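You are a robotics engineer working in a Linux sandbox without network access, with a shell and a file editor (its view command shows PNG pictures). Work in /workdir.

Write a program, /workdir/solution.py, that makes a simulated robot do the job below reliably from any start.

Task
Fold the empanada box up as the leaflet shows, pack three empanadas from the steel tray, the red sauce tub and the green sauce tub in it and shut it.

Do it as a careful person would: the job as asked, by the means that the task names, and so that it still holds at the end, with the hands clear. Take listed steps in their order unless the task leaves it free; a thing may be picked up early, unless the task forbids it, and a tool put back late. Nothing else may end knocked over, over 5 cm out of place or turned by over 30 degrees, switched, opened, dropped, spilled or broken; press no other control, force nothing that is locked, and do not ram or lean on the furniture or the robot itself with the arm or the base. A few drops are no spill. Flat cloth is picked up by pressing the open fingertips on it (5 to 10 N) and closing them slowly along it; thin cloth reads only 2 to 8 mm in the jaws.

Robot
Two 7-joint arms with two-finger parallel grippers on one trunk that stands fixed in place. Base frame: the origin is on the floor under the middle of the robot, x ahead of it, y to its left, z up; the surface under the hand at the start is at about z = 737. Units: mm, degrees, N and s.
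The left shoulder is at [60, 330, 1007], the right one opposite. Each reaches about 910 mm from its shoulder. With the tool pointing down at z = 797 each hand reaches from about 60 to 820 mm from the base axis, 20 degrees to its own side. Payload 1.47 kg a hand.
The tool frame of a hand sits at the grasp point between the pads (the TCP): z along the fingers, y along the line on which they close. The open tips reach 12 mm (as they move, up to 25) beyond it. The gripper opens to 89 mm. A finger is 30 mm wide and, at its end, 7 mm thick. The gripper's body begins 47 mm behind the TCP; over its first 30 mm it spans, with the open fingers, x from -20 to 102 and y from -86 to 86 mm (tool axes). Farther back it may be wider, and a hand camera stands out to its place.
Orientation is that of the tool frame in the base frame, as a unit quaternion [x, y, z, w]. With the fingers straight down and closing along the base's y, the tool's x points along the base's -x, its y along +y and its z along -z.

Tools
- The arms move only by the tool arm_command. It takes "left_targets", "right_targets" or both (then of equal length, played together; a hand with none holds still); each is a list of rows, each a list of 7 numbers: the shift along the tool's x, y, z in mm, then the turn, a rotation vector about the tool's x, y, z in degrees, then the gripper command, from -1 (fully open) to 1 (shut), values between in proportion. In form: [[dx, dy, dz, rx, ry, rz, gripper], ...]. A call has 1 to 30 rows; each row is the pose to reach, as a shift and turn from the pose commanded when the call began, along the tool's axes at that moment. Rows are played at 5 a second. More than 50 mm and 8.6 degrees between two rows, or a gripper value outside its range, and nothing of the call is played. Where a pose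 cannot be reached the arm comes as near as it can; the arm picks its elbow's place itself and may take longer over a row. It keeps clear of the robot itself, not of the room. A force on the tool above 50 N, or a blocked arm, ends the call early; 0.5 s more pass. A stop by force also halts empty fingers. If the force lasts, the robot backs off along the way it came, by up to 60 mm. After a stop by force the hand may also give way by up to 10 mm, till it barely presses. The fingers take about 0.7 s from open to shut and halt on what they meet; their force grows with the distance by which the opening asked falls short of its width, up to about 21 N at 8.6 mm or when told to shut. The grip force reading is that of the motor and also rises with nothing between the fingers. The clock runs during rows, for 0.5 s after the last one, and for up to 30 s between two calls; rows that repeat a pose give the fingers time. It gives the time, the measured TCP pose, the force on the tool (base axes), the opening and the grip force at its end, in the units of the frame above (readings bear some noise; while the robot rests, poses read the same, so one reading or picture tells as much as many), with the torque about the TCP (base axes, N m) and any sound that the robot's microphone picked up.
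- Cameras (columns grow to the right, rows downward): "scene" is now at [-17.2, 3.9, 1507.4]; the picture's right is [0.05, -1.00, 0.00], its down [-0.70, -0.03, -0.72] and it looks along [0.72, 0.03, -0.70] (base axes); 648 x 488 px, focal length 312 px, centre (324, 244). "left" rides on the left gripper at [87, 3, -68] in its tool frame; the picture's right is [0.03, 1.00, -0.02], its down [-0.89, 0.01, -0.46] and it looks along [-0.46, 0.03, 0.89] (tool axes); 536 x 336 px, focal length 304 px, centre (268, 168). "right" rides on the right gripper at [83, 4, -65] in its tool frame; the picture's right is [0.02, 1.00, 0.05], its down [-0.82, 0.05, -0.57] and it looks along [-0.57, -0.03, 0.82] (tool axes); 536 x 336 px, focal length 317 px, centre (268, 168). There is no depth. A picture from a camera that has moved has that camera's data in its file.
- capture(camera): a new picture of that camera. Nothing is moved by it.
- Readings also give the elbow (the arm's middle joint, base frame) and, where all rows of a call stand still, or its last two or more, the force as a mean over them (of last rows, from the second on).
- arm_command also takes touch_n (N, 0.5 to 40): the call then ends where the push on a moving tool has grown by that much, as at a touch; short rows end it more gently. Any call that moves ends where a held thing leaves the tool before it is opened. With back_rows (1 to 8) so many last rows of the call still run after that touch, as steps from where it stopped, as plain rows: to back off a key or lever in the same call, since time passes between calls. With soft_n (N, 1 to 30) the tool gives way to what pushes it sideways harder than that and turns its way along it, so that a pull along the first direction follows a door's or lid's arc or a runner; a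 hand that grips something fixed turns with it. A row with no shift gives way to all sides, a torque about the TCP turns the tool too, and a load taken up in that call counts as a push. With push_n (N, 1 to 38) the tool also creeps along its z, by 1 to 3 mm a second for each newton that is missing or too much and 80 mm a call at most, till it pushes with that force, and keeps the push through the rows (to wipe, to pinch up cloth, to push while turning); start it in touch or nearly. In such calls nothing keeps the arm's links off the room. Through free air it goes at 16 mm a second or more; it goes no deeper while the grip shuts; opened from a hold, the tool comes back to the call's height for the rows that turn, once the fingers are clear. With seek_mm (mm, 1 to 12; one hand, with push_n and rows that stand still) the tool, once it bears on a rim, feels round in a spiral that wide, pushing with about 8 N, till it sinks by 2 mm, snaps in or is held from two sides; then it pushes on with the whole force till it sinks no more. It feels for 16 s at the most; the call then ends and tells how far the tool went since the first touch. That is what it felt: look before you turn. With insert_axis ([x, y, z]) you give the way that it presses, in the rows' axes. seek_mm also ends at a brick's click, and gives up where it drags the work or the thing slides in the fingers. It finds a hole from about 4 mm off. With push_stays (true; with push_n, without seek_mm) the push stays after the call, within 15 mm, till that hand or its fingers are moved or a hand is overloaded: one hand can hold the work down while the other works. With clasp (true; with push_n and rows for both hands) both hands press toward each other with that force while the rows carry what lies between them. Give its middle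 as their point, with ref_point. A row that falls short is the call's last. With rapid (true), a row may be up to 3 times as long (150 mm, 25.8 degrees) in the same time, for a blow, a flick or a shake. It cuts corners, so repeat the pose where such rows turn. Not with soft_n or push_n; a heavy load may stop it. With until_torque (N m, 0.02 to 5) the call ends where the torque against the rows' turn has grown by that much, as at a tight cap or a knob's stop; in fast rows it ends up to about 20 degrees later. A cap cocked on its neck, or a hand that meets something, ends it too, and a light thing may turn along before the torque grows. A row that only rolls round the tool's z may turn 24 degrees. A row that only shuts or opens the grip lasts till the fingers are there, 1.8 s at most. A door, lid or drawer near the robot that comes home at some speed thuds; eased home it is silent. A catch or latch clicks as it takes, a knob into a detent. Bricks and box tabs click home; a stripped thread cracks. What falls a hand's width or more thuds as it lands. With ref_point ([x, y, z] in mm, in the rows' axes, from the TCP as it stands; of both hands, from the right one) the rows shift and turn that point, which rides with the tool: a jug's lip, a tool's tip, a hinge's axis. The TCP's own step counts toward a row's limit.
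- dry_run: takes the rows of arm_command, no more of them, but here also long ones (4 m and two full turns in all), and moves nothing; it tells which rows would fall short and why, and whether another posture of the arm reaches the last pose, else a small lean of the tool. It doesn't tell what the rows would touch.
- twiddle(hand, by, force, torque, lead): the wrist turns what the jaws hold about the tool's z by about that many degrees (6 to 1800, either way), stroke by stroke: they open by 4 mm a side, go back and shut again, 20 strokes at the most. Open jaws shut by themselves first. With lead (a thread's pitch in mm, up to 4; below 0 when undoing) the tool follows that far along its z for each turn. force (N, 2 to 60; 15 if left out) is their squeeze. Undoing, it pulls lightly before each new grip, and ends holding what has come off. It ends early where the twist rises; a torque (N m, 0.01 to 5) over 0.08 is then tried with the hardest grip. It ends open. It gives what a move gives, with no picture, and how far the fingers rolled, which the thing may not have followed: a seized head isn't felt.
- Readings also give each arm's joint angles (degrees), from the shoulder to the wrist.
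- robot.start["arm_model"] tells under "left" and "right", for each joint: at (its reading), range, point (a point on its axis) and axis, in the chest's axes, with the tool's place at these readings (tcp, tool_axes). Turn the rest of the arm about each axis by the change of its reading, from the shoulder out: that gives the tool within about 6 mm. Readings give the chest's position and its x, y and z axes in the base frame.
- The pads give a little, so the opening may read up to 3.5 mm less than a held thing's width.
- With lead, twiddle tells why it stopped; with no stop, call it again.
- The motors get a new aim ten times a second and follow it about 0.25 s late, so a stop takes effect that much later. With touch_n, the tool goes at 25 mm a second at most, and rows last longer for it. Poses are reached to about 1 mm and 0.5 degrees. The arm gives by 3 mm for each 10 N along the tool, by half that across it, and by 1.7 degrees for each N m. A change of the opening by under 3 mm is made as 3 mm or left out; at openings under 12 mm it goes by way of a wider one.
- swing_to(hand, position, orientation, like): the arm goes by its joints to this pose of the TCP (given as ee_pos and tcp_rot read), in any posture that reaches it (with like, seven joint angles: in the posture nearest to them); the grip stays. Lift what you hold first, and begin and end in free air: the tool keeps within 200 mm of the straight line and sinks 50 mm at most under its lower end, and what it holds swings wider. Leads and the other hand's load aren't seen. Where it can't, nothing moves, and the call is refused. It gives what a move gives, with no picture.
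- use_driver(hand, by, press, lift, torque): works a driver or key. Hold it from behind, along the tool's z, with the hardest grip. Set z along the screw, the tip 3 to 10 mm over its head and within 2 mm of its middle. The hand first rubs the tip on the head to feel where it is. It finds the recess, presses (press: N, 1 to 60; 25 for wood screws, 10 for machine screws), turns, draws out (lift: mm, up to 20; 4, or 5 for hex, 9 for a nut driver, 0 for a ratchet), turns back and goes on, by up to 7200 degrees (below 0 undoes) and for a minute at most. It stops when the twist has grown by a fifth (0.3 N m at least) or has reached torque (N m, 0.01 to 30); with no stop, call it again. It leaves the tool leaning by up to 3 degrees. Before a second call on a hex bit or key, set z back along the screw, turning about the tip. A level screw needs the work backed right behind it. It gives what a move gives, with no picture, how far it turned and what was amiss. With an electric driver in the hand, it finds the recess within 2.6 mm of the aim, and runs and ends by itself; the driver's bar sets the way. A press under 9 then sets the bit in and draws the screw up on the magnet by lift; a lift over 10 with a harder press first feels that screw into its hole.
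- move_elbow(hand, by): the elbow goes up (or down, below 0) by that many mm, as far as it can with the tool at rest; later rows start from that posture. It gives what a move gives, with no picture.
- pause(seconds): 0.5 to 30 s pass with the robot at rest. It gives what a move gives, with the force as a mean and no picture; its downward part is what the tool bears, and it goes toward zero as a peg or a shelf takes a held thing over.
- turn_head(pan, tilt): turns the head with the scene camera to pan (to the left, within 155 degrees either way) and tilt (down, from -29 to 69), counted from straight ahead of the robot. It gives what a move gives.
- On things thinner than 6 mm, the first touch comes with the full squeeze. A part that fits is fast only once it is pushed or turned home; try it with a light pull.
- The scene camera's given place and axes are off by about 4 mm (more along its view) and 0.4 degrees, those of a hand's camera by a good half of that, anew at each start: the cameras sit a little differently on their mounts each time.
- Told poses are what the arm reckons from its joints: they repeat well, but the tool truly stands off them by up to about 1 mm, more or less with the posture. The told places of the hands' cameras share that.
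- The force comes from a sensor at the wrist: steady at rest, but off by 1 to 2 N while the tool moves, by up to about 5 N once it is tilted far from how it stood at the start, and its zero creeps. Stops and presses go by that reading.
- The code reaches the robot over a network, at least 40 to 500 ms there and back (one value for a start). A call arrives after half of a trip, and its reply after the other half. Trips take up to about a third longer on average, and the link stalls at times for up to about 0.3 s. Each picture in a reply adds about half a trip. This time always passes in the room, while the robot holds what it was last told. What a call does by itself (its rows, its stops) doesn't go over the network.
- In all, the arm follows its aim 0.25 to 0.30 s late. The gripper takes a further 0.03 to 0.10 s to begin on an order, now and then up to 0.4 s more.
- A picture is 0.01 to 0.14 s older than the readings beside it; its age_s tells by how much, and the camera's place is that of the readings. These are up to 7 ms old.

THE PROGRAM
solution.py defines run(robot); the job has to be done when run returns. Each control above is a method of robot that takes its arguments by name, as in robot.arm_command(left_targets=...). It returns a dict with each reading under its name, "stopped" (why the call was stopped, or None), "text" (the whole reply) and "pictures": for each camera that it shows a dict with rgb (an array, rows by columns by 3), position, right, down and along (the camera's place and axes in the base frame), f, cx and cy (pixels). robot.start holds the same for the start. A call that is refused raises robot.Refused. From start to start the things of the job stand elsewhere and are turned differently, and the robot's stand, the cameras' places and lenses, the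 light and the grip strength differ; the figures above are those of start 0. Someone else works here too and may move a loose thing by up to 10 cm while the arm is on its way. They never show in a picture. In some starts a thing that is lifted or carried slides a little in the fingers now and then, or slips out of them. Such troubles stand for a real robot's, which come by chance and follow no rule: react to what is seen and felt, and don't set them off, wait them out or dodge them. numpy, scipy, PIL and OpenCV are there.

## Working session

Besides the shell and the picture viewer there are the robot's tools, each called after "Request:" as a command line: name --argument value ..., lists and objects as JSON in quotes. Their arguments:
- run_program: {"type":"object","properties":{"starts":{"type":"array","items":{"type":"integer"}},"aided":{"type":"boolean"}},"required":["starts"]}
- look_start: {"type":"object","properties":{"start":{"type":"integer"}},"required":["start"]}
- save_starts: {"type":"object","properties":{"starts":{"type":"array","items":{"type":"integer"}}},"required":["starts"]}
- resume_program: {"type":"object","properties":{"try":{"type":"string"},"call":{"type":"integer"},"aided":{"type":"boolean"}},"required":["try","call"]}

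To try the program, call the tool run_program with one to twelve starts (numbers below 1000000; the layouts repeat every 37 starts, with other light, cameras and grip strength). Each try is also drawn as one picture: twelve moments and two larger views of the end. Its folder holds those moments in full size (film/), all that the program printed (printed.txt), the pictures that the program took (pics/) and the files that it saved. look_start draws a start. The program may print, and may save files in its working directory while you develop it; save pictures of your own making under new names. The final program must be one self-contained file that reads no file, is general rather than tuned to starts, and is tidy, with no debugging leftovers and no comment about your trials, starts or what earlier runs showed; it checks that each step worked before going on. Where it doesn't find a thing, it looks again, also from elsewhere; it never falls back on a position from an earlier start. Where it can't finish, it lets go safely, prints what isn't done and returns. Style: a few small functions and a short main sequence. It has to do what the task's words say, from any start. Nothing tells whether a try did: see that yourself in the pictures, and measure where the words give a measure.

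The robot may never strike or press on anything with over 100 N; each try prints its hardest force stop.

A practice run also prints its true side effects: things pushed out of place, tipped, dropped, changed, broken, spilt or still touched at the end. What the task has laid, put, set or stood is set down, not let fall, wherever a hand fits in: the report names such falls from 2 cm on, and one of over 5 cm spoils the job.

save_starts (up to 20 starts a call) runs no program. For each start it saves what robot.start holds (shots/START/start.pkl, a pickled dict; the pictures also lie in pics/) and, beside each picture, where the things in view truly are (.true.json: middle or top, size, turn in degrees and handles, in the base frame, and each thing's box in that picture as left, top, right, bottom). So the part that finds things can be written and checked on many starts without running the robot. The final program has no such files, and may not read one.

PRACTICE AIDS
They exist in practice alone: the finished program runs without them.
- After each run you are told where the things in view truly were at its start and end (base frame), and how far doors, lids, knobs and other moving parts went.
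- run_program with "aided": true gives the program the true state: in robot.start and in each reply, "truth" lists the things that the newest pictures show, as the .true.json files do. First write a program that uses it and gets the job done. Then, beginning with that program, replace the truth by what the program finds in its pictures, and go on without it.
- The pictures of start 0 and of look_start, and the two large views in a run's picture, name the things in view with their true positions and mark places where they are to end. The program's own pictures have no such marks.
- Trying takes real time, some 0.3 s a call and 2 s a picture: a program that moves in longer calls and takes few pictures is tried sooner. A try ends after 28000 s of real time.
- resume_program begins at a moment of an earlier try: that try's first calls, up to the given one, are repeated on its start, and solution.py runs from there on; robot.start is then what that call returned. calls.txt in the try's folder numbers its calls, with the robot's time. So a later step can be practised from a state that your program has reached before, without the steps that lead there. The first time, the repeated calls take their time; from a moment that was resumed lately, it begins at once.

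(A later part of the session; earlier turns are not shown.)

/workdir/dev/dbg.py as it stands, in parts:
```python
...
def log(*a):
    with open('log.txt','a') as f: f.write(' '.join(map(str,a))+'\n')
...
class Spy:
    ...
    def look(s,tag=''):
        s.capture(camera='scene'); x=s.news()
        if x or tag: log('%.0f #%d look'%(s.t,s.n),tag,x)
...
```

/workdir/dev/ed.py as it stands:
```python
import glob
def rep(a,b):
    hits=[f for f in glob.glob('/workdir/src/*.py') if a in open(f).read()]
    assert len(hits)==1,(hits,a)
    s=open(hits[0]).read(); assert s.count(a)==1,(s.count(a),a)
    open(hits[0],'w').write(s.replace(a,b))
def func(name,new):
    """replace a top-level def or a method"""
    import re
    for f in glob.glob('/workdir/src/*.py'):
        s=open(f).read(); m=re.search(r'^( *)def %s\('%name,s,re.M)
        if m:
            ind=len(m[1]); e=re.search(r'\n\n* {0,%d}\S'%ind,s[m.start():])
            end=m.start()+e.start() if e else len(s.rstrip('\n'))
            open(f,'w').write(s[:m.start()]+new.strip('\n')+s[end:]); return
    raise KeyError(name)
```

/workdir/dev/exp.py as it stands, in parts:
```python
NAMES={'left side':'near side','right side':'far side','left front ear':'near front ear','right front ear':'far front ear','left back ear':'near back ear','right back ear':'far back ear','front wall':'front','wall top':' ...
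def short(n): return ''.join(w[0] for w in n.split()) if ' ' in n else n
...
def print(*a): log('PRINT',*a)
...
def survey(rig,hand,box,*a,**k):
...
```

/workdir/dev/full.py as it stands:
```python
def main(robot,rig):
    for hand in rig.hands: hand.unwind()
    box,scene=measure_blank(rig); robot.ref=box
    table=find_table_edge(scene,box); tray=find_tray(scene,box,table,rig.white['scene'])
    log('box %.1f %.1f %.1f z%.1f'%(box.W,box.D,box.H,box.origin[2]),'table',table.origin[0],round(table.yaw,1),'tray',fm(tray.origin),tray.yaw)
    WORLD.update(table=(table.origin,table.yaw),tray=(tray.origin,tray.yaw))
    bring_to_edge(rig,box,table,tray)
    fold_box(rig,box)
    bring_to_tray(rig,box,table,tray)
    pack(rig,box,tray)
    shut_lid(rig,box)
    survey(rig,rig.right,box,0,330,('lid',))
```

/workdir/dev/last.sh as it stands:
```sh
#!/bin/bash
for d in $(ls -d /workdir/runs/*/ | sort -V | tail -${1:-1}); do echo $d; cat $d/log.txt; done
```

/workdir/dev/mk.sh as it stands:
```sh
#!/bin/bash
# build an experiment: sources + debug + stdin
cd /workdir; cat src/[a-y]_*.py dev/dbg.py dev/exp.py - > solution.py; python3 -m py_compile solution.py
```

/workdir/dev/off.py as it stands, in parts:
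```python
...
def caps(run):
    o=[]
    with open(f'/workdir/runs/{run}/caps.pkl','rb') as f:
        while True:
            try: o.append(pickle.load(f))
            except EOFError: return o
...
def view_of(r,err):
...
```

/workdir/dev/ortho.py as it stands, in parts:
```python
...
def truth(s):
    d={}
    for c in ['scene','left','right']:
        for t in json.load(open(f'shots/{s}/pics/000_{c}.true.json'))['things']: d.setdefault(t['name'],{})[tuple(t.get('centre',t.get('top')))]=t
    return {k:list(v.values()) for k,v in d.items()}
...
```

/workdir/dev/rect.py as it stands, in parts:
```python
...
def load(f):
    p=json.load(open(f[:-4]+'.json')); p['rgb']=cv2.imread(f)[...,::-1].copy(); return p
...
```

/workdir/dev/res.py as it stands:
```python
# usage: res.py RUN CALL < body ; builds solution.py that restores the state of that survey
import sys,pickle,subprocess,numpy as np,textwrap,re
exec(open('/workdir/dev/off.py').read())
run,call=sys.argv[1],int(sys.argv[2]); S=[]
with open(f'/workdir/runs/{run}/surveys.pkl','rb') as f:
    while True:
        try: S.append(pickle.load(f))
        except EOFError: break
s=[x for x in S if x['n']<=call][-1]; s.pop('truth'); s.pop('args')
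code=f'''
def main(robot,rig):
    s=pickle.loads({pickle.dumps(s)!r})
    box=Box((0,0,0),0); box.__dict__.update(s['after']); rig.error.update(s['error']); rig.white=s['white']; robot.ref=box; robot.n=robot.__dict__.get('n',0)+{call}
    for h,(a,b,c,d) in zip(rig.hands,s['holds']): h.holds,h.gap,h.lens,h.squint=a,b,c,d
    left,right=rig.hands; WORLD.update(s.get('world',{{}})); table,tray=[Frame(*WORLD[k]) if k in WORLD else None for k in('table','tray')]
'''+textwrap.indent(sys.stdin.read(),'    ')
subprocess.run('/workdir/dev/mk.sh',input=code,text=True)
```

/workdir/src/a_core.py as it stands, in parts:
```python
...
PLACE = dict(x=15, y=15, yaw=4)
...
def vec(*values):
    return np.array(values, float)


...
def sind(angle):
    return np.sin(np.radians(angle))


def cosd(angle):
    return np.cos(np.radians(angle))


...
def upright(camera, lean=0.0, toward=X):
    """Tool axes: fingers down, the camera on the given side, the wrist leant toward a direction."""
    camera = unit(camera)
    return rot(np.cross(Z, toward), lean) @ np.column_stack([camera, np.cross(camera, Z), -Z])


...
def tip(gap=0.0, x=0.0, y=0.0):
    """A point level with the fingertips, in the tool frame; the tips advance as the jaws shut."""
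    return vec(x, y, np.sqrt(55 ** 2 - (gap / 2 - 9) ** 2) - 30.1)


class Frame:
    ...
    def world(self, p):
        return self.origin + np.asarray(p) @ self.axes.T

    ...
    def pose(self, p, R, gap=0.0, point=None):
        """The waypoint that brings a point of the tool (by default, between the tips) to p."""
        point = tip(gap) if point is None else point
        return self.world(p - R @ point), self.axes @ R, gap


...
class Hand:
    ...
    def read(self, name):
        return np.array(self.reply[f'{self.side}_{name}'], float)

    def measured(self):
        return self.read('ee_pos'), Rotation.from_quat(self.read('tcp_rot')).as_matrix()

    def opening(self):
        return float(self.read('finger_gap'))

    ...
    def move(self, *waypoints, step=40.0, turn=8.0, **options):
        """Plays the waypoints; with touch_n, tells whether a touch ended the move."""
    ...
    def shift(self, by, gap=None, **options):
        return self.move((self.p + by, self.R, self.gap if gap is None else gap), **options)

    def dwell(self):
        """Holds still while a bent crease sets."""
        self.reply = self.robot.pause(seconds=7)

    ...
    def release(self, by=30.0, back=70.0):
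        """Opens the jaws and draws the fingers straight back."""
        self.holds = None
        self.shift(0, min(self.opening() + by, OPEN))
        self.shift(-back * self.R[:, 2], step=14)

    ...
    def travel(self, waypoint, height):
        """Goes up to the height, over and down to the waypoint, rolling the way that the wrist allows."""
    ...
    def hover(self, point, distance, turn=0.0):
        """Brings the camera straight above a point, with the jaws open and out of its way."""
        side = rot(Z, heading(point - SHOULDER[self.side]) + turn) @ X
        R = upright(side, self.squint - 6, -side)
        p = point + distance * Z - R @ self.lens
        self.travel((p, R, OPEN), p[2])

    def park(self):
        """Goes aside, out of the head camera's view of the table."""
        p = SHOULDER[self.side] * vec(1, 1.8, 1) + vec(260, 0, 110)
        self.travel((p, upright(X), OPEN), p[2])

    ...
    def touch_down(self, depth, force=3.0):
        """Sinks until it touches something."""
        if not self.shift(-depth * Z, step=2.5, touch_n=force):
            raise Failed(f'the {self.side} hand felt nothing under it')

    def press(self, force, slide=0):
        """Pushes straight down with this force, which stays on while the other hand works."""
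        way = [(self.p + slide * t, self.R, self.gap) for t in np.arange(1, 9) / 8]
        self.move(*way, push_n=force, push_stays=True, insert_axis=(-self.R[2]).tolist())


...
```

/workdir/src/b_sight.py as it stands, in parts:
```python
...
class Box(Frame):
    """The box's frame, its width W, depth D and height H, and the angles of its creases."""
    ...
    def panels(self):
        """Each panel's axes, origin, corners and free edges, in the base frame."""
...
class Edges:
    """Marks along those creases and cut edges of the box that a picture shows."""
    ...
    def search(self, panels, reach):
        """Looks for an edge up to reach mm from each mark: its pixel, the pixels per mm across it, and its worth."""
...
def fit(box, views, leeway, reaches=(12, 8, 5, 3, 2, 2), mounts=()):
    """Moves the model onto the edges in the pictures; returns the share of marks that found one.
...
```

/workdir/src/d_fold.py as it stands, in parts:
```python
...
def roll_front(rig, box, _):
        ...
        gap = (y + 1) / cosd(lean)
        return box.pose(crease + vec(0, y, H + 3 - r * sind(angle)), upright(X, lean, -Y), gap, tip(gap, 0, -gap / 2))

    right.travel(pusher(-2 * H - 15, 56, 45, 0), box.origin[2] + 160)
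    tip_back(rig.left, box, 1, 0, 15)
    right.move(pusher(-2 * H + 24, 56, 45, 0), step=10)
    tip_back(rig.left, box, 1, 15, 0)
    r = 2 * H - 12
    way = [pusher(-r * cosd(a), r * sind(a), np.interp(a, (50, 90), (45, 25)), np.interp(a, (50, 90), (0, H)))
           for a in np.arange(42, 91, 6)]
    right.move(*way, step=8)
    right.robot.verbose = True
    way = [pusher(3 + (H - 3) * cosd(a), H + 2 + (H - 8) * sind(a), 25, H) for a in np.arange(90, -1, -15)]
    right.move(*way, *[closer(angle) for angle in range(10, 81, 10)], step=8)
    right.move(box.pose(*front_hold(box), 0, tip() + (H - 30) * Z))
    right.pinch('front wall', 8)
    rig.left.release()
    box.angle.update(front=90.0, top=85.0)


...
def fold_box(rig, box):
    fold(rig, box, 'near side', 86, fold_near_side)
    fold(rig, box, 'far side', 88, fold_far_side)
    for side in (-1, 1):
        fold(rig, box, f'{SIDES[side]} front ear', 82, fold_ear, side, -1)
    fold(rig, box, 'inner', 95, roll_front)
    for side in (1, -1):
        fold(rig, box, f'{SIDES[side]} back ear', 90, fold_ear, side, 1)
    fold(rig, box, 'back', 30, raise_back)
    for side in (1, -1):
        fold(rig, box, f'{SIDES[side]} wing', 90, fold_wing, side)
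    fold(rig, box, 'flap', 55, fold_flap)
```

```bash
cd /workdir && python3 - <<'E'
exec(open('dev/ed.py').read())
rep("(9, 20)","(15, 22)")
rep("3 + (H - 3) * cosd(a), H + 2 + (H - 8) * sind(a), 25, H)","3 + (H - 9) * cosd(a), H + 2 + (H - 17) * sind(a), 25, H - 6)")
rep("(50, 90), (0, H))","(50, 90), (0, H - 6))")
rep("tip() + (H - 30) * Z","tip() + 10 * Z")
rep("'near side', 86,","'near side', 93,")
rep("front ear', 82,","front ear', 89,")
rep("    rig.left.release()\n    box.angle.update(front","    right.robot.look(); right.robot.verbose = False\n    rig.left.release()\n    box.angle.update(front")
E
sed 's/    for hand in rig.hands: hand.unwind()/    trace(robot,4); robot.verbose=False\n&/' dev/full.py | dev/mk.sh
```

```text
(no output)
```

Request:
run_program --starts '[5,8]' --aided true

```text
start 5: the program ran to its end; ended at 231 s after 124 calls; force stops 0; side effects: eb box left side is still touched; eb box left front ear is still touched; picture: runs/051_start5/film.png
truly, at the start (base frame, mm): empanada box middle [426.0, 419.0, 734.0], turned -11.0 degrees; empanada middle [517.0, -15.0, 753.0], turned -134.0 degrees; empanada box inside top [426.0, 420.0, 735.0], turned -11.0 degrees; empanada middle [467.0, 32.0, 753.0], turned -128.0 degrees; empanada middle [568.0, -61.0, 753.0], turned -127.0 degrees; sauce tub middle [419.0, 91.0, 753.0], turned 116.0 degrees; sauce tub middle [383.0, 29.0, 753.0], turned -111.0 degrees; steel tray middle [494.0, 5.0, 739.0], turned -130.0 degrees; empanada box front wall middle [403.0, 308.0, 734.0], turned to -0.0 degrees (shut 90.0, open 0.0); empanada box back wall middle [448.0, 529.0, 734.0], turned to -0.0 degrees (shut 90.0, open 0.0); empanada box left side middle [288.0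, 447.0, 734.0], turned to 0.0 degrees (shut 90.0, open 0.0); empanada box wall top middle [398.0, 282.0, 734.0], turned to -0.0 degrees (shut 90.0, open 0.0); empanada box right side middle [563.0, 391.0, 734.0], turned to 0.0 degrees (shut 90.0, open 0.0); empanada box inner wall middle [393.0, 256.0, 734.0], turned to -0.0 degrees (shut 90.0, open 0.0); empanada box left front ear middle [265.0, 332.0, 734.0], turned to -0.0 degrees (shut 90.0, open 0.0); empanada box left back ear middle [311.0, 556.0, 734.0], turned to 0.0 degrees (shut 90.0, open 0.0)
truly, at the end (base frame, mm): empanada box middle [360.0, 385.0, 736.0], turned 9.0 degrees; empanada middle [517.0, -15.0, 753.0], turned -134.0 degrees; empanada box inside top [360.0, 386.0, 737.0], turned 9.0 degrees; empanada middle [467.0, 32.0, 753.0], turned -128.0 degrees; empanada middle [568.0, -61.0, 753.0], turned -127.0 degrees; sauce tub middle [383.0, 29.0, 753.0], turned -111.0 degrees; empanada box left front ear middle [246.0, 252.0, 756.0], turned to -31.8 degrees (shut 90.0, open 0.0); empanada box left side middle [245.0, 366.0, 760.0], turned to 86.3 degrees (shut 90.0, open 0.0); empanada box back wall middle [342.0, 496.0, 737.0], turned to -1.7 degrees (shut 90.0, open 0.0); empanada box wall top middle [383.0, 247.0, 734.0], turned to 0.0 degrees (shut 90.0, open 0.0); empanada box front wall middle [378.0, 274.0, 734.0], turned to 1.2 degrees (shut 90.0, open 0.0); empanada box inner wall middle [387.0, 221.0, 734.0], turned to -0.1 degrees (shut 90.0, open 0.0); empanada box lid middle [325.0, 604.0, 735.0], turned to -0.6 degrees (shut 90.0, open 0.0); empanada box right side middle [477.0, 404.0, 760.0], turned to 85.0 degrees (shut 90.0, open 0.0); empanada box right back ear middle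 [459.0, 514.0, 762.0], turned to -1.5 degrees (shut 90.0, open 0.0); empanada box right front ear middle [494.0, 288.0, 757.0], turned to 1.5 degrees (shut 90.0, open 0.0)
truly, parts that move: empanada box front wall turns from 90 (shut) to 0 (open) degrees: -0 at the start, -11.5 to 1.2 on the way, 1.2 at the end; empanada box back wall turns from 90 (shut) to 0 (open) degrees: -0 at the start, -1.7 to 10.2 on the way, -1.7 at the end; empanada box left side turns from 90 (shut) to 0 (open) degrees: 0 at the start, 0 to 156.6 on the way, 86.3 at the end; empanada box wall top turns from 90 (shut) to 0 (open) degrees: -0 at the start, -5.2 to 0.1 on the way, 0 at the end; empanada box right side turns from 90 (shut) to 0 (open) degrees: 0 at the start, -0.2 to 144.6 on the way, 85 at the end; empanada box inner wall turns from 90 (shut) to 0 (open) degrees: -0 at the start, -4.5 to -0 on the way, -0.1 at the end; empanada box left front ear turns from 90 (shut) to 0 (open) degrees: -0 at the start, -55.4 to -0 on the way, -31.8 at the end; empanada box left back ear turns from 90 (shut) to 0 (open) degrees: 0 at the start, -55.5 to 0 on the way, -26.5 at the end

start 8: the program ran to its end; ended at 289 s after 158 calls; force stops 0; side effects: eb box front is still touched; eb box inner is still touched; eb box right side is still touched; picture: runs/051_start8/film.png
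truly, at the start (base frame, mm): empanada box middle [432.0, 319.0, 734.0], turned 19.0 degrees; empanada middle [499.0, -57.0, 751.0], turned -72.0 degrees; empanada box inside top [432.0, 320.0, 735.0], turned 19.0 degrees; empanada middle [440.0, -97.0, 751.0], turned 110.0 degrees; empanada middle [361.0, -97.0, 751.0], turned 124.0 degrees; sauce tub middle [572.0, -132.0, 752.0], turned -146.0 degrees; sauce tub middle [565.0, -18.0, 752.0], turned -107.0 degrees; steel tray middle [469.0, -91.0, 739.0], turned 101.0 degrees; empanada box front wall middle [473.0, 198.0, 734.0], turned to -0.0 degrees (shut 90.0, open 0.0); empanada box right side middle [554.0, 360.0, 734.0], turned to 0.0 degrees (shut 90.0, open 0.0); empanada box wall top middle [483.0, 168.0, 734.0], turned to -0.0 degrees (shut 90.0, open 0.0); empanada box left side middle [310.0, 278.0, 734.0], turned to 0.0 degrees (shut 90.0, open 0.0); empanada box back wall middle [391.0, 441.0, 734.0], turned to -0.0 degrees (shut 90.0, open 0.0); empanada box right front ear middle [594.0, 243.0, 734.0], turned to -0.0 degrees (shut 90.0, open 0.0); empanada box inner wall middle [493.0, 138.0, 734.0], turned to -0.0 degrees (shut 90.0, open 0.0); empanada box left front ear middle [350.0, 160.0, 734.0], turned to -0.0 degrees (shut 90.0, open 0.0)
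truly, at the end (base frame, mm): empanada box middle [353.0, 361.0, 734.0], turned 2.0 degrees; empanada middle [499.0, -57.0, 751.0], turned -72.0 degrees; empanada box inside top [353.0, 362.0, 735.0], turned 2.0 degrees; empanada middle [440.0, -97.0, 751.0], turned 110.0 degrees; empanada middle [361.0, -97.0, 751.0], turned 124.0 degrees; sauce tub middle [572.0, -132.0, 752.0], turned -146.0 degrees; sauce tub middle [565.0, -18.0, 752.0], turned -107.0 degrees; empanada box wall top middle [357.0, 264.0, 792.0], turned to 90.0 degrees (shut 90.0, open 0.0); empanada box inner wall middle [356.0, 273.0, 764.0], turned to 77.3 degrees (shut 90.0, open 0.0); empanada box front wall middle [357.0, 262.0, 763.0], turned to 89.2 degrees (shut 90.0, open 0.0); empanada box right side middle [452.0, 365.0, 763.0], turned to 89.9 degrees (shut 90.0, open 0.0); empanada box right front ear middle [428.0, 267.0, 763.0], turned to 89.6 degrees (shut 90.0, open 0.0); empanada box back wall middle [348.0, 489.0, 734.0], turned to -0.0 degrees (shut 90.0, open 0.0); empanada box left side middle [253.0, 357.0, 763.0], turned to 90.0 degrees (shut 90.0, open 0.0); empanada box right lid wing middle [463.0, 622.0, 734.0], turned to 0.7 degrees (shut 90.0, open 0.0); empanada box lid middle [343.0, 614.0, 734.0], turned to 0.0 degrees (shut 90.0, open 0.0)
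truly, parts that move: empanada box front wall turns from 90 (shut) to 0 (open) degrees: -0 at the start, -7.2 to 90.4 on the way, 89.2 at the end; empanada box right side turns from 90 (shut) to 0 (open) degrees: 0 at the start, 0 to 144.9 on the way, 89.9 at the end; empanada box wall top turns from 90 (shut) to 0 (open) degrees: -0 at the start, -2.9 to 101.9 on the way, 90 at the end; empanada box left side turns from 90 (shut) to 0 (open) degrees: 0 at the start, 0 to 158.6 on the way, 90 at the end; empanada box back wall turns from 90 (shut) to 0 (open) degrees: -0 at the start, -1.6 to 9.9 on the way, -0 at the end; empanada box right front ear turns from 90 (shut) to 0 (open) degrees: -0 at the start, -6.2 to 149.2 on the way, 89.6 at the end; empanada box inner wall turns from 90 (shut) to 0 (open) degrees: -0 at the start, -2.3 to 77.3 on the way, 77.3 at the end; empanada box left front ear turns from 90 (shut) to 0 (open) degrees: -0 at the start, -62.5 to 148.7 on the way, 89.6 at the end
```

```bash
cd /workdir && dev/last.sh 2 | grep -v "survey.*)$"
```

```text
/workdir/runs/051_start5/
box 231.0 175.7 48.6 z732.8 table 291.0 11.6 tray 494.4,5.3,740.8 -39
182 #100 survey q0.83 at(359,384,9) err(0.2,0.2,-0.3) ns=92/92 nfe=0/-26CHEAT nbe=0/-26CHEAT
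226 #119 survey q0.94 at(359,386,10) err(0.8,0.1,0.2) fs=84/85
#121 FAIL main:1244 > fold_box:943 > fold:934 > fold_ear:844 > travel:214 > move:1232 > move:175 Failed('the right hand could not go on: it fell short')
left [237. 412. 771.] J [-161.   90.   76.  156.  -56.   82.  -90.] F [0.2 1.4 4.3]
right [234. 226. 791.] J [ -50.  -53.  113.  121.  110.   52. -102.] F [ 1.1 -1.3 26.7]
230 #124 look end bw=-2 box(360,385,736)y9 t1 fw=1 lbe=-26 lfe=-32 ls=86 l=-1 lf=1 rbe=-2 rfe=2 rs=85
pinches [2.1, 2.1]
/workdir/runs/051_start8/
box 199.5 197.7 58.3 z732.8 table 226.0 1.0 tray 472.7,-90.0,740.8 12
156 #86 survey q0.81 at(356,360,2) err(0.8,-1.1,-0.0) ns=92/94 nfe=0/-33CHEAT nbe=0/-33CHEAT
200 #105 survey q0.97 at(355,361,2) err(0.0,-1.2,-0.1) ns=91/90 fs=84/85
224 #116 survey q0.96 at(356,361,2) err(1.2,-0.8,-0.1) nfe=86/88
259 #132 survey q0.88 at(354,362,2) err(0.4,-0.3,0.0) fs=87/90 ffe=86/88
277 #139 r 0.6,-117.2,104.3 F 0.3,-1.0,0.0 g52   box(353,364,734)y2 t0 fw=90 iw=12 lfe=90 ls=90 rbe=-1 rfe=90 rlw=1 rs=90 wt=14
277 #140 look  lbe=-33
278 #141 r 0.9,-97.1,90.7 F -0.2,-0.9,0.4 g52   box(353,363,734)y2 t0 iw=14 wt=44
280 #143 r 0.5,-87.2,71.9 F 0.2,-0.6,1.1 g52   iw=12 wt=76
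282 #145 r 0.8,-85.2,60.4 F -0.1,0.8,2.4 g41   box(353,362,734)y2 t0 iw=15 wt=102
284 #147 r 0.2,-90.9,51.8 F 0.7,1.5,2.2 g17 stopped in row 4 (right hand): the held thing left the tool; the commanded pose is now the measured one  iw=60
285 #148 r 0.1,-91.0,51.7 F 0.4,0.7,0.1 g17   
286 #150 r 0.1,-93.5,52.0 F 0.6,2.6,2.3 g15   box(353,361,734)y2 t0 fw=89 iw=66 wt=98
287 #152 r 0.6,-94.5,51.9 F 1.4,3.8,4.4 g14   iw=76 wt=91
288 #154 r 0.6,-94.6,51.9 F 1.3,3.3,4.4 g14   iw=77 wt=90
#155 FAIL main:1244 > fold_box:944 > fold:934 > roll_front:877 > pinch:1215 > pinch:189 Failed('the right hand did not get hold of the front wall')
left [452. 413. 781.] J [-108.   93.   82.  125.  -53.   73.  -79.] F [-0.4  0.1  0.6]
right [357. 266. 781.] J [-81. -72. 113.  69.  65.  76.  34.] F [1.2 3.3 4.4]
288 #158 look end 
pinches [1.9, 1.9, 1.9, 13.9]
```

```bash
cd /workdir && python3 dev/res.py 049_start5 155 <<'E'
robot.verbose=True; right.gap=0; robot.look()
def at(z,gap,lean=0): return box.pose(vec(0,-box.D/2-1,z),upright(X,lean,-Y),gap,tip(gap,0,max(gap,7)/2))
def g(): log('  gap',right.opening(),right.read('grip_force')); robot.look()
right.move(at(14,22),at(5,22),step=4); g()
right.move(at(5,0)); right.shift(0,0); g()
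right.dwell(); g()
right.dwell(); g()
if right.opening()>8:
    right.move(at(5,0,5),turn=2); g()
    right.move(at(5,0,0),turn=2); g()
if right.opening()>8:
    r=robot.twiddle(hand='right',by=6,force=40); log(r['text'][:300]); robot.look()
log(right.reply['text'][-400:])
E
```

```text
(no output)
```

Request:
resume_program --try "049_start5" --call 155 --aided true

```text
start 5: the program ran to its end; ended at 336 s after 13 calls; force stops 0; side effects: eb box front is still touched; eb box inner is still touched; eb box right side is still touched; picture: runs/052_start5/film.png
truly, at the start (base frame, mm): empanada box middle [426.0, 419.0, 734.0], turned -11.0 degrees; empanada middle [517.0, -15.0, 753.0], turned -134.0 degrees; empanada box inside top [426.0, 420.0, 735.0], turned -11.0 degrees; empanada middle [467.0, 32.0, 753.0], turned -128.0 degrees; empanada middle [568.0, -61.0, 753.0], turned -127.0 degrees; sauce tub middle [419.0, 91.0, 753.0], turned 116.0 degrees; sauce tub middle [383.0, 29.0, 753.0], turned -111.0 degrees; steel tray middle [494.0, 5.0, 739.0], turned -130.0 degrees; empanada box front wall middle [403.0, 308.0, 734.0], turned to -0.0 degrees (shut 90.0, open 0.0); empanada box back wall middle [448.0, 529.0, 734.0], turned to -0.0 degrees (shut 90.0, open 0.0); empanada box left side middle [288.0, 447.0, 734.0], turned to 0.0 degrees (shut 90.0, open 0.0); empanada box wall top middle [398.0, 282.0, 734.0], turned to -0.0 degrees (shut 90.0, open 0.0); empanada box right side middle [563.0, 391.0, 734.0], turned to 0.0 degrees (shut 90.0, open 0.0); empanada box inner wall middle [393.0, 256.0, 734.0], turned to -0.0 degrees (shut 90.0, open 0.0); empanada box left front ear middle [265.0, 332.0, 734.0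], turned to -0.0 degrees (shut 90.0, open 0.0); empanada box left back ear middle [311.0, 556.0, 734.0], turned to 0.0 degrees (shut 90.0, open 0.0)
truly, at the end (base frame, mm): empanada box middle [362.0, 385.0, 734.0], turned 10.0 degrees; empanada middle [517.0, -15.0, 753.0], turned -134.0 degrees; empanada box inside top [361.0, 386.0, 735.0], turned 10.0 degrees; empanada middle [467.0, 32.0, 753.0], turned -128.0 degrees; empanada middle [568.0, -61.0, 753.0], turned -127.0 degrees; sauce tub middle [419.0, 91.0, 753.0], turned 116.0 degrees; empanada box inner wall middle [376.0, 302.0, 760.0], turned to 106.3 degrees (shut 90.0, open 0.0); empanada box front wall middle [376.0, 298.0, 758.0], turned to 90.1 degrees (shut 90.0, open 0.0); empanada box wall top middle [376.0, 300.0, 784.0], turned to 74.1 degrees (shut 90.0, open 0.0); empanada box right side middle [475.0, 404.0, 758.0], turned to 90.3 degrees (shut 90.0, open 0.0); empanada box right front ear middle [459.0, 314.0, 758.0], turned to 89.7 degrees (shut 90.0, open 0.0); empanada box back wall middle [343.0, 496.0, 734.0], turned to 0.0 degrees (shut 90.0, open 0.0); empanada box left side middle [247.0, 366.0, 758.0], turned to 88.8 degrees (shut 90.0, open 0.0); empanada box right lid wing middle [454.0, 629.0, 734.0], turned to 0.2 degrees (shut 90.0, open 0.0); empanada box lid middle [325.0, 604.0, 734.0], turned to -0.0 degrees (shut 90.0, open 0.0); box leaflet middle [757.0, 392.0, 865.0], turned -88.0 degrees
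truly, parts that move: empanada box front wall turns from 90 (shut) to 0 (open) degrees: -0 at the start, -0 to 90.5 on the way, 90.1 at the end; empanada box back wall turns from 90 (shut) to 0 (open) degrees: -0 at the start, -0.2 to 6.8 on the way, 0 at the end; empanada box left side turns from 90 (shut) to 0 (open) degrees: 0 at the start, 0 to 90.3 on the way, 88.8 at the end; empanada box wall top turns from 90 (shut) to 0 (open) degrees: -0 at the start, -0 to 100 on the way, 74.1 at the end; empanada box right side turns from 90 (shut) to 0 (open) degrees: 0 at the start, 0 to 90.3 on the way, 90.3 at the end; empanada box inner wall turns from 90 (shut) to 0 (open) degrees: -0 at the start, -0.1 to 106.8 on the way, 106.3 at the end; empanada box left front ear turns from 90 (shut) to 0 (open) degrees: -0 at the start, -0 to 91.2 on the way, 89.6 at the end; empanada box left back ear turns from 90 (shut) to 0 (open) degrees: 0 at the start, -2 to 0 on the way, -1.9 at the end
```

```bash
cd /workdir && dev/last.sh
```

```text
/workdir/runs/052_start5/
315 #159 look  box(361,384,734)y10 t0 fw=89 iw=76 lbe=-2 lfe=90 ls=90 rfe=90 rs=90 wt=90
318 #160 r 0.0,-80.4,27.6 F -0.1,1.4,2.2 g22   box(362,385,734)y10 t0 iw=69 wt=95
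  gap 22.0 0.3
319 #162 r -0.6,-86.4,27.7 F 0.1,3.5,4.2 g6   fw=90 iw=107 ls=89 wt=74
320 #163 r -0.6,-86.4,27.7 F 0.2,3.4,4.2 g6   
  gap 6.5 22.9
  gap 6.5 22.4
328 #166 look  iw=106
  gap 6.5 22.7
0.004]
right_wrist_force: [-0.5, 3.5, 4.1]
right_mean force: [-0.52, 3.43, 4.17]
right_ft_torque: [0.06, -0.04, 0.21]
right_finger_gap: 6.5
right_grip_force: 22.7
right_joint angles: [-92.0, -81.5, 110.1, 47.5, 69.5, 81.5, 34.2]
right_elbow: [118.9, -38.9, 1033.0]
chest position: [-0.1, 0.1, 1006.8]
chest axes: [[1.0, 0.0, 0.0001], [0.0, 1.0, 0.0], [-0.0001, 0.0, 1.0]]
head pan, tilt: [14.1, 52.0]
pinches None
```

```bash
cd /workdir && python3 dev/res.py 049_start5 155 <<'E'
robot.verbose=True; right.gap=0
def at(z,gap,lean=0): return box.pose(vec(0,-box.D/2-1,z),upright(X,lean,-Y),gap,tip(gap,0,max(gap,7)/2))
def g(): robot.look(); log('  gap',right.opening(),[robot.truth[k]['now'] for k in('front wall','wall top','inner wall')])
left.release()
r=robot.twiddle(hand='right',by=6,force=50); log(r['text'][:200]); right.reply=r; right.p,right.R=right.measured(); right.gap=right.opening(); g()
right.release(); g(); right.dwell(); g()
survey(rig,right,box,-70)
right.travel(box.pose(vec(0,3.5-box.D/2,box.H+12),upright(X)),850); right.touch_down(15,15); g()
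right.shift(20*Z); g(); right.dwell(); g()
left.hover(box.world(vec(0,0,0)),150); robot.capture(camera='left')
E
```

```text
(no output)
```

Request:
resume_program --try "049_start5" --call 155 --aided true

```text
start 5: the program ran to its end; ended at 347 s after 22 calls; force stops 0; side effects: eb box inner is still touched; picture: runs/053_start5/film.png
truly, at the start (base frame, mm): empanada box middle [426.0, 419.0, 734.0], turned -11.0 degrees; empanada middle [517.0, -15.0, 753.0], turned -134.0 degrees; empanada box inside top [426.0, 420.0, 735.0], turned -11.0 degrees; empanada middle [467.0, 32.0, 753.0], turned -128.0 degrees; empanada middle [568.0, -61.0, 753.0], turned -127.0 degrees; sauce tub middle [419.0, 91.0, 753.0], turned 116.0 degrees; sauce tub middle [383.0, 29.0, 753.0], turned -111.0 degrees; steel tray middle [494.0, 5.0, 739.0], turned -130.0 degrees; empanada box front wall middle [403.0, 308.0, 734.0], turned to -0.0 degrees (shut 90.0, open 0.0); empanada box back wall middle [448.0, 529.0, 734.0], turned to -0.0 degrees (shut 90.0, open 0.0); empanada box left side middle [288.0, 447.0, 734.0], turned to 0.0 degrees (shut 90.0, open 0.0); empanada box wall top middle [398.0, 282.0, 734.0], turned to -0.0 degrees (shut 90.0, open 0.0); empanada box right side middle [563.0, 391.0, 734.0], turned to 0.0 degrees (shut 90.0, open 0.0); empanada box inner wall middle [393.0, 256.0, 734.0], turned to -0.0 degrees (shut 90.0, open 0.0); empanada box left front ear middle [265.0, 332.0, 734.0], turned to -0.0 degrees (shut 90.0, open 0.0); empanada box left back ear middle [311.0, 556.0, 734.0], turned to 0.0 degrees (shut 90.0, open 0.0)
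truly, at the end (base frame, mm): empanada box middle [370.0, 377.0, 734.0], turned 4.0 degrees; empanada middle [517.0, -15.0, 753.0], turned -134.0 degrees; empanada box inside top [370.0, 378.0, 735.0], turned 4.0 degrees; empanada middle [467.0, 32.0, 753.0], turned -128.0 degrees; empanada middle [568.0, -61.0, 753.0], turned -127.0 degrees; empanada box inner wall middle [376.0, 282.0, 781.0], turned to 58.6 degrees (shut 90.0, open 0.0); empanada box wall top middle [377.0, 258.0, 774.0], turned to 59.9 degrees (shut 90.0, open 0.0); empanada box front wall middle [376.0, 273.0, 753.0], turned to 49.8 degrees (shut 90.0, open 0.0); empanada box right back ear middle [478.0, 496.0, 758.0], turned to -1.4 degrees (shut 90.0, open 0.0); empanada box left front ear middle [291.0, 285.0, 758.0], turned to 88.5 degrees (shut 90.0, open 0.0); empanada box right front ear middle [459.0, 296.0, 758.0], turned to 88.4 degrees (shut 90.0, open 0.0); empanada box back wall middle [363.0, 489.0, 734.0], turned to -0.0 degrees (shut 90.0, open 0.0); empanada box right side middle [485.0, 384.0, 758.0], turned to 90.4 degrees (shut 90.0, open 0.0); empanada box right lid wing middle [487.0, 610.0, 734.0], turned to 0.2 degrees (shut 90.0, open 0.0); empanada box left side middle [255.0, 369.0, 758.0], turned to 90.4 degrees (shut 90.0, open 0.0); empanada box lid middle [356.0, 598.0, 734.0], turned to 0.0 degrees (shut 90.0, open 0.0)
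truly, parts that move: empanada box front wall turns from 90 (shut) to 0 (open) degrees: -0 at the start, -0 to 89.1 on the way, 49.8 at the end; empanada box back wall turns from 90 (shut) to 0 (open) degrees: -0 at the start, -0 to -0 on the way, -0 at the end; empanada box left side turns from 90 (shut) to 0 (open) degrees: 0 at the start, 0 to 90.4 on the way, 90.4 at the end; empanada box wall top turns from 90 (shut) to 0 (open) degrees: -0 at the start, -0 to 90.9 on the way, 59.9 at the end; empanada box right side turns from 90 (shut) to 0 (open) degrees: 0 at the start, 0 to 90.4 on the way, 90.4 at the end; empanada box inner wall turns from 90 (shut) to 0 (open) degrees: -0 at the start, -0 to 80.6 on the way, 58.6 at the end; empanada box left front ear turns from 90 (shut) to 0 (open) degrees: -0 at the start, -0 to 88.5 on the way, 88.5 at the end; empanada box left back ear turns from 90 (shut) to 0 (open) degrees: 0 at the start, -2 to 0 on the way, -1.9 at the end
```

```bash
cd /workdir && dev/last.sh | cut -c1-220
```

```text
/workdir/runs/053_start5/
317 #159 l 116.7,46.4,38.9 F -0.2,0.0,0.3 g32   box(361,384,734)y9 t0 fw=89 iw=77 lbe=-2 ls=90 rfe=90 rs=90 wt=90
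319 #160 l 116.8,95.9,88.8 F -0.1,0.0,0.3 g32   iw=78 wt=88
324 twiddle {'fingers rolled': 6.0, 'strokes': 1} box(369,381,734)y4 t0 fw=88 iw=81 wt=78
t: 323.9
left_ee_pos: [459.8, 498.9, 821.3]
left_tcp_rot: [0.705, -0.598, 0.292, 0.246]
left_wrist_force: [-0.1, 0.0, 0.2]
left_mean force: [-0.05, 0.0, 0.21]
left_ft_torque: [0.04, 0.01, -0.02]
left_
324 #162 look  rbe=-2
  gap 20.3 [88.4, 77.6, 80.6]
325 #163 r 0.7,-85.7,41.6 F -0.2,0.8,0.7 g50   fw=87 iw=65 wt=73
327 #164 r 0.8,-87.8,111.1 F -0.3,0.7,-0.2 g50   box(370,377,734)y4 t0 fw=50 iw=50 ls=86 rfe=84 rs=86 wt=54
327 #165 look  lfe=84
  gap 50.0 [50.5, 53.5, 49.5]
  gap 50.0 [50.5, 53.5, 49.5]
338 #168 r -8.5,-104.1,204.7 F -0.4,0.7,-0.2 g89   
339 #169 r -8.5,-104.4,204.1 F -0.4,0.8,-0.3 g89   
339 #171 survey q0.67 at(370,377,4) err(0.7,0.2,0.1) front=0/50CHEAT top=0/54CHEAT inner=0/50CHEAT nfe=79/84 fs=85/86 ffe=78/84
343 #172 r 0.1,-84.4,117.1 F -0.4,0.8,-0.4 g0   
344 #173 r -0.2,-84.4,85.0 F -0.3,0.4,-0.4 g0   fw=51 iw=51 wt=56
346 #174 r -0.1,-82.6,76.0 F -1.2,-0.0,8.7 g0   fw=50 iw=59 lfe=88 rbe=-1 rfe=88 rs=90 wt=60
#174 FAIL main:1249 > touch_down:238 Failed('the right hand felt nothing under it')
left [459. 497. 822.] J [-110.   89.   87.  116.  -46.   77.  -82.] F [-0.1  0.   0.3]
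right [375. 293. 803.] J [-90. -76. 109.  52.  67.  84.  38.] F [-1.2 -0.1  8.7]
346 #177 look end ls=90
pinches None
```

```bash
cd /workdir && python3 dev/res.py 049_start5 155 <<'E'
right.gap=0
def at(z,gap,lean=0): return box.pose(vec(0,-box.D/2-1,z),upright(X,lean,-Y),gap,tip(gap,0,max(gap,7)/2))
def g(t): robot.capture(camera='scene'); log(t,'gap',right.opening(),[robot.truth[k]['now'] for k in('front wall','wall top','inner wall')])
right.move(at(14,22),at(5,22),step=4)
right.move(at(5,0)); right.shift(0,0); g('shut')
left.release(); g('left off')
for gap in (6,9,12,15): right.move(at(5,gap)); g(gap)
right.release(); g('released')
right.travel(box.pose(vec(0,3.5-box.D/2,box.H+12),upright(X)),850); right.touch_down(25,25); g('pressed')
right.shift(20*Z); g('up'); right.dwell(); g('later')
right.park()
left.travel(box.pose(vec(-60,10,25),upright(Y,25,Y),89),900); robot.capture(camera='left')
E
```

```text
(no output)
```

Request:
resume_program --try "049_start5" --call 155 --aided true

```text
start 5: the program ran to its end; ended at 339 s after 27 calls; force stops 0; side effects: eb box roll is still touched; picture: runs/054_start5/film.png
truly, at the start (base frame, mm): empanada box middle [426.0, 419.0, 734.0], turned -11.0 degrees; empanada middle [517.0, -15.0, 753.0], turned -134.0 degrees; empanada box inside top [426.0, 420.0, 735.0], turned -11.0 degrees; empanada middle [467.0, 32.0, 753.0], turned -128.0 degrees; empanada middle [568.0, -61.0, 753.0], turned -127.0 degrees; sauce tub middle [419.0, 91.0, 753.0], turned 116.0 degrees; sauce tub middle [383.0, 29.0, 753.0], turned -111.0 degrees; steel tray middle [494.0, 5.0, 739.0], turned -130.0 degrees; empanada box front wall middle [403.0, 308.0, 734.0], turned to -0.0 degrees (shut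 90.0, open 0.0); empanada box back wall middle [448.0, 529.0, 734.0], turned to -0.0 degrees (shut 90.0, open 0.0); empanada box left side middle [288.0, 447.0, 734.0], turned to 0.0 degrees (shut 90.0, open 0.0); empanada box wall top middle [398.0, 282.0, 734.0], turned to -0.0 degrees (shut 90.0, open 0.0); empanada box right side middle [563.0, 391.0, 734.0], turned to 0.0 degrees (shut 90.0, open 0.0); empanada box inner wall middle [393.0, 256.0, 734.0], turned to -0.0 degrees (shut 90.0, open 0.0); empanada box left front ear middle [265.0, 332.0, 734.0], turned to -0.0 degrees (shut 90.0, open 0.0); empanada box left back ear middle [311.0, 556.0, 734.0], turned to 0.0 degrees (shut 90.0, open 0.0)
truly, at the end (base frame, mm): empanada box middle [362.0, 392.0, 734.0], turned 9.0 degrees; empanada middle [517.0, -15.0, 753.0], turned -134.0 degrees; empanada box inside top [362.0, 393.0, 735.0], turned 9.0 degrees; empanada middle [467.0, 32.0, 753.0], turned -128.0 degrees; empanada middle [568.0, -61.0, 753.0], turned -127.0 degrees; empanada box wall top middle [376.0, 307.0, 783.0], turned to 87.2 degrees (shut 90.0, open 0.0); empanada box inner wall middle [375.0, 310.0, 759.0], turned to 92.0 degrees (shut 90.0, open 0.0); empanada box front wall middle [376.0, 305.0, 758.0], turned to 90.6 degrees (shut 90.0, open 0.0); empanada box right back ear middle [460.0, 521.0, 758.0], turned to -1.5 degrees (shut 90.0, open 0.0); empanada box right front ear middle [459.0, 321.0, 759.0], turned to 90.7 degrees (shut 90.0, open 0.0); empanada box right side middle [477.0, 410.0, 758.0], turned to 89.2 degrees (shut 90.0, open 0.0); empanada box back wall middle [344.0, 503.0, 734.0], turned to 0.0 degrees (shut 90.0, open 0.0); empanada box left side middle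 [248.0, 373.0, 758.0], turned to 89.2 degrees (shut 90.0, open 0.0); empanada box right lid wing middle [456.0, 635.0, 734.0], turned to 0.2 degrees (shut 90.0, open 0.0); empanada box lid middle [327.0, 610.0, 734.0], turned to -0.0 degrees (shut 90.0, open 0.0); empanada box left back ear middle [229.0, 483.0, 758.0], turned to -1.9 degrees (shut 90.0, open 0.0)
truly, parts that move: empanada box front wall turns from 90 (shut) to 0 (open) degrees: -0 at the start, -0 to 90.6 on the way, 90.6 at the end; empanada box back wall turns from 90 (shut) to 0 (open) degrees: -0 at the start, -0 to -0 on the way, 0 at the end; empanada box left side turns from 90 (shut) to 0 (open) degrees: 0 at the start, 0 to 89.9 on the way, 89.2 at the end; empanada box wall top turns from 90 (shut) to 0 (open) degrees: -0 at the start, -0 to 95.4 on the way, 87.2 at the end; empanada box right side turns from 90 (shut) to 0 (open) degrees: 0 at the start, 0 to 90.4 on the way, 89.2 at the end; empanada box inner wall turns from 90 (shut) to 0 (open) degrees: -0 at the start, -0 to 106.9 on the way, 92 at the end; empanada box left front ear turns from 90 (shut) to 0 (open) degrees: -0 at the start, -0 to -0 on the way, -0 at the end; empanada box left back ear turns from 90 (shut) to 0 (open) degrees: 0 at the start, -2 to 0 on the way, -1.9 at the end
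```

```bash
cd /workdir && dev/last.sh | cut -c1-220
```

```text
/workdir/runs/054_start5/
shut gap 6.5 [90.1, 73.6, 106.8]
left off gap 6.5 [90.2, 73.7, 106.7]
6 gap 15.2 [89.5, 79.2, 99.8]
9 gap 8.7 [89.5, 79.7, 99.4]
12 gap 11.6 [89.5, 79.7, 99.4]
15 gap 14.4 [89.5, 79.7, 99.4]
released gap 44.5 [89.5, 79.7, 99.4]
SOUND an, tilt: [14.1, 52.0]|heard: click, click
338 #179 r 0.2,-83.2,74.8 F -4.6,-5.0,21.9 g0  {'heard': 'click, click'} box(362,391,734)y9 t0 fw=91 iw=92 lbe=-2 ls=89 rbe=-2 rfe=91 rs=89 wt=87
#179 FAIL main:1250 > touch_down:237 > shift:179 > move:175 Failed('the right hand could not go on: it fell short')
left [459. 497. 822.] J [-110.   89.   87.  116.  -46.   77.  -82.] F [-0.3 -0.1  0.1]
right [374. 303. 808.] J [-93. -78. 109.  45.  68.  86.  35.] F [-3.7 -5.7 21.9]
338 #182 look end box(362,392,734)y9 t0
pinches None
```

```bash
cd /workdir && python3 dev/res.py 051_start8 155 <<'E'
right.gap=0
def at(z,gap,lean=0): return box.pose(vec(0,-box.D/2-1,z),upright(X,lean,-Y),gap,tip(gap,0,max(gap,7)/2))
def g(t): robot.capture(camera='scene'); log(t,'gap',right.opening(),[robot.truth[k]['now'] for k in('front wall','wall top','inner wall')],right.read('wrist_force'))
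right.dwell(); g('wait')
for lean in (5,-5,5,-10,8,0):
    if right.opening()>8 or lean==0: right.move(at(24,0,lean),turn=3); g(lean)
if right.opening()>8:
    right.move(at(14,22),at(5,22),step=4); right.move(at(5,0)); right.shift(0,0); g('low')
right.release(); g('released')
right.travel(box.pose(vec(0,3.5-box.D/2,box.H+12),upright(X)),850); right.touch_down(25); g('touch')
for f in (8,14,20,26,32,38):
    right.press(f); g(f)
    if 'heard' in right.reply: break
right.shift(20*Z); g('up'); right.dwell(); g('later')
E
cat > dev/t_swing.py <<'E'
exec(open('/workdir/dev/off.py').read())
import copy
exec(open('/workdir/dev/exp.py').read().split('import pickle')[0])
def surveys(run):
    C={n:r for n,t,r in caps(run)}
    with open(f'/workdir/runs/{run}/surveys.pkl','rb') as f:
        while True:
            try: s=pickle.load(f)
            except EOFError: return
            b=Box((0,0,0),0); b.__dict__.update(copy.deepcopy(s['before']))
            yield s,b,[view_of(C[n],s['error']) for n in sorted(C) if s['n0']<n<=s['n']][-2:],{NAMES[n]:t['now'] for n,t in s['truth'].items() if n in NAMES}
if __name__=='__main__':
  for run in sys.argv[1:]:
    for s,b,V,T in surveys(run):
        if len(s['args'])<3: continue
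        name=s['args'][2][0]; fit(b,V,PLACE,(25,18,12,8,5)); t=time.time(); sc=[]
        for b.angle[name] in range(-30,121,6):
            sc.append(sum((e.search(b.panels(),3)[2]-0.6*e.seen).sum() for e in [Edges(b,v) for v in V]))
        sc=np.array(sc); print(run,short(name),T.get(name),-30+6*sc.argmax(),' '.join('%d'%x for x in sc-sc.min()),'%.1fs'%(time.time()-t))
E
python3 dev/t_swing.py 045_start0 046_start0 049_start5 051_start8
```

```text
045_start0 ns 0.0 0 53 54 64 72 83 92 91 50 48 43 43 18 20 17 42 45 25 13 7 2 1 0 0 15 16 0 0.4s
046_start0 ns 85.6 84 26 16 16 12 10 14 18 19 15 18 15 6 9 12 25 29 21 14 24 45 30 11 1 13 20 0 0.4s
046_start0 fs 85.1 84 0 0 2 1 7 7 6 3 0 0 1 1 0 1 1 1 1 7 10 21 9 4 11 16 6 1 0.4s
046_start0 ffe 4.6 6 8 8 9 10 12 17 17 13 11 9 8 0 1 0 0 0 0 0 0 3 8 10 3 1 0 0 0.4s
046_start0 nfe 80.7 90 3 4 6 6 8 4 1 0 0 1 1 0 0 1 1 2 3 4 15 14 15 9 3 1 1 0 0.4s
049_start5 ns 85.4 84 25 26 19 18 21 21 25 26 25 25 26 28 16 19 34 37 36 35 28 55 35 15 9 21 25 0 0.4s
049_start5 fs 85.0 84 1 0 0 3 3 4 2 0 1 1 4 3 2 4 5 4 6 12 15 29 18 8 14 21 15 9 0.4s
049_start5 nfe 81.5 84 6 5 5 5 9 7 4 4 4 5 3 3 3 2 2 3 6 7 14 15 11 8 2 1 0 0 0.4s
049_start5 ffe 79.2 90 0 0 1 0 0 1 0 1 2 3 2 2 3 2 2 3 4 7 9 7 9 8 4 4 3 1 0.4s
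051_start8 ns 93.5 96 18 12 12 13 21 27 23 21 32 35 31 27 14 22 33 31 38 31 11 23 38 45 19 12 20 0 0.4s
051_start8 fs 84.6 84 1 0 2 5 6 2 3 2 1 1 1 2 3 2 5 5 7 11 20 35 11 8 22 26 10 14 0.4s
051_start8 nfe 88.1 90 7 7 5 3 3 3 2 3 4 5 5 3 4 5 2 1 0 2 4 14 16 13 8 4 2 0 0.4s
051_start8 ffe 88.5 84 0 0 0 0 0 1 2 2 2 2 2 2 1 2 1 1 1 2 4 8 8 8 4 3 1 1 0.4s
```

Request:
resume_program --try "051_start8" --call 155 --aided true

```text
start 8: the program ran to its end; ended at 336 s after 36 calls; force stops 0; side effects: eb box roll is still touched; eb box right side is still touched; picture: runs/055_start8/film.png
truly, at the start (base frame, mm): empanada box middle [432.0, 319.0, 734.0], turned 19.0 degrees; empanada middle [499.0, -57.0, 751.0], turned -72.0 degrees; empanada box inside top [432.0, 320.0, 735.0], turned 19.0 degrees; empanada middle [440.0, -97.0, 751.0], turned 110.0 degrees; empanada middle [361.0, -97.0, 751.0], turned 124.0 degrees; sauce tub middle [572.0, -132.0, 752.0], turned -146.0 degrees; sauce tub middle [565.0, -18.0, 752.0], turned -107.0 degrees; steel tray middle [469.0, -91.0, 739.0], turned 101.0 degrees; empanada box front wall middle [473.0, 198.0, 734.0], turned to -0.0 degrees (shut 90.0, open 0.0); empanada box right side middle [554.0, 360.0, 734.0], turned to 0.0 degrees (shut 90.0, open 0.0); empanada box wall top middle [483.0, 168.0, 734.0], turned to -0.0 degrees (shut 90.0, open 0.0); empanada box left side middle [310.0, 278.0, 734.0], turned to 0.0 degrees (shut 90.0, open 0.0); empanada box back wall middle [391.0, 441.0, 734.0], turned to -0.0 degrees (shut 90.0, open 0.0); empanada box right front ear middle [594.0, 243.0, 734.0], turned to -0.0 degrees (shut 90.0, open 0.0); empanada box inner wall middle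 [493.0, 138.0, 734.0], turned to -0.0 degrees (shut 90.0, open 0.0); empanada box left front ear middle [350.0, 160.0, 734.0], turned to -0.0 degrees (shut 90.0, open 0.0)
truly, at the end (base frame, mm): empanada box middle [354.0, 362.0, 734.0], turned 2.0 degrees; empanada middle [499.0, -57.0, 751.0], turned -72.0 degrees; empanada box inside top [353.0, 363.0, 735.0], turned 2.0 degrees; empanada middle [440.0, -97.0, 751.0], turned 110.0 degrees; empanada middle [361.0, -97.0, 751.0], turned 124.0 degrees; sauce tub middle [572.0, -132.0, 752.0], turned -146.0 degrees; sauce tub middle [565.0, -18.0, 752.0], turned -107.0 degrees; empanada box wall top middle [358.0, 265.0, 792.0], turned to 96.1 degrees (shut 90.0, open 0.0); empanada box right side middle [453.0, 366.0, 763.0], turned to 90.2 degrees (shut 90.0, open 0.0); empanada box inner wall middle [357.0, 268.0, 763.0], turned to 83.2 degrees (shut 90.0, open 0.0); empanada box front wall middle [358.0, 263.0, 763.0], turned to 89.6 degrees (shut 90.0, open 0.0); empanada box right front ear middle [429.0, 268.0, 763.0], turned to 89.6 degrees (shut 90.0, open 0.0); empanada box back wall middle [348.0, 490.0, 734.0], turned to -0.5 degrees (shut 90.0, open 0.0); empanada box left side middle [254.0, 357.0, 763.0], turned to 90.0 degrees (shut 90.0, open 0.0); empanada box right lid wing middle [463.0, 623.0, 734.0], turned to 0.7 degrees (shut 90.0, open 0.0); empanada box lid middle [343.0, 614.0, 734.0], turned to 0.2 degrees (shut 90.0, open 0.0)
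truly, parts that move: empanada box front wall turns from 90 (shut) to 0 (open) degrees: -0 at the start, -7.2 to 90.5 on the way, 89.6 at the end; empanada box right side turns from 90 (shut) to 0 (open) degrees: 0 at the start, 0 to 144.9 on the way, 90.2 at the end; empanada box wall top turns from 90 (shut) to 0 (open) degrees: -0 at the start, -2.9 to 101.9 on the way, 96.1 at the end; empanada box left side turns from 90 (shut) to 0 (open) degrees: 0 at the start, 0 to 158.6 on the way, 90 at the end; empanada box back wall turns from 90 (shut) to 0 (open) degrees: -0 at the start, -1.6 to 9.9 on the way, -0.5 at the end; empanada box right front ear turns from 90 (shut) to 0 (open) degrees: -0 at the start, -6.2 to 149.2 on the way, 89.6 at the end; empanada box inner wall turns from 90 (shut) to 0 (open) degrees: -0 at the start, -2.3 to 102 on the way, 83.2 at the end; empanada box left front ear turns from 90 (shut) to 0 (open) degrees: -0 at the start, -62.5 to 148.7 on the way, 89.6 at the end
```

```bash
cd /workdir && dev/last.sh | cut -c1-220
```

```text
/workdir/runs/055_start8/
wait gap 12.7 [89.2, 86.4, 82.5] [0.5 2.2 4.7]
5 gap 9.6 [89.5, 75.1, 100.1] [0.9 1.9 8.2]
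-5 gap 8.4 [90.4, 78.4, 101.9] [-2.5 -3.5 10.6]
5 gap 7.8 [89.6, 79.3, 100.3] [2.2 4.8 6.8]
0 gap 6.5 [90.4, 82.6, 97.8] [-0.3 -0.5  8.2]
released gap 36.9 [89.6, 82.9, 96.4] [ 0.3  0.3 -0.6]
SOUND an, tilt: [13.9, 52.0]|heard: click, click|stopped in row 6 
312 #174 r -0.6,-95.4,85.1 F 0.1,0.4,-0.2 g0 TOUCH {'heard': 'click, click'} box(353,361,734)y2 t0 fw=90 iw=91 lfe=90 ls=90 rbe=-2 rfe=90 rlw=1 rs=90 wt=88
touch gap 0.0 [89.5, 88.0, 91.3] [ 0.1  0.4 -0.2]
8 gap 0.0 [90.4, 88.0, 91.3] [-2.1 -1.1  8.3]
14 gap 0.0 [90.5, 88.0, 91.3] [-3.8 -3.6 14.2]
20 gap 0.0 [90.5, 89.8, 89.5] [-4.2 -3.7 20.6]
26 gap 0.0 [90.5, 95.4, 83.9] [-6.  -6.  26.2]
32 gap 0.0 [90.4, 96.0, 83.3] [-7.4 -8.5 32.3]
38 gap 0.0 [90.4, 96.1, 83.2] [-8.  -8.4 37.1]
up gap 0.0 [89.6, 96.1, 83.2] [-0.3  1.  10.4]
later gap 0.0 [89.6, 96.1, 83.2] [-0.8  0.6 10.8]
pinches None
```

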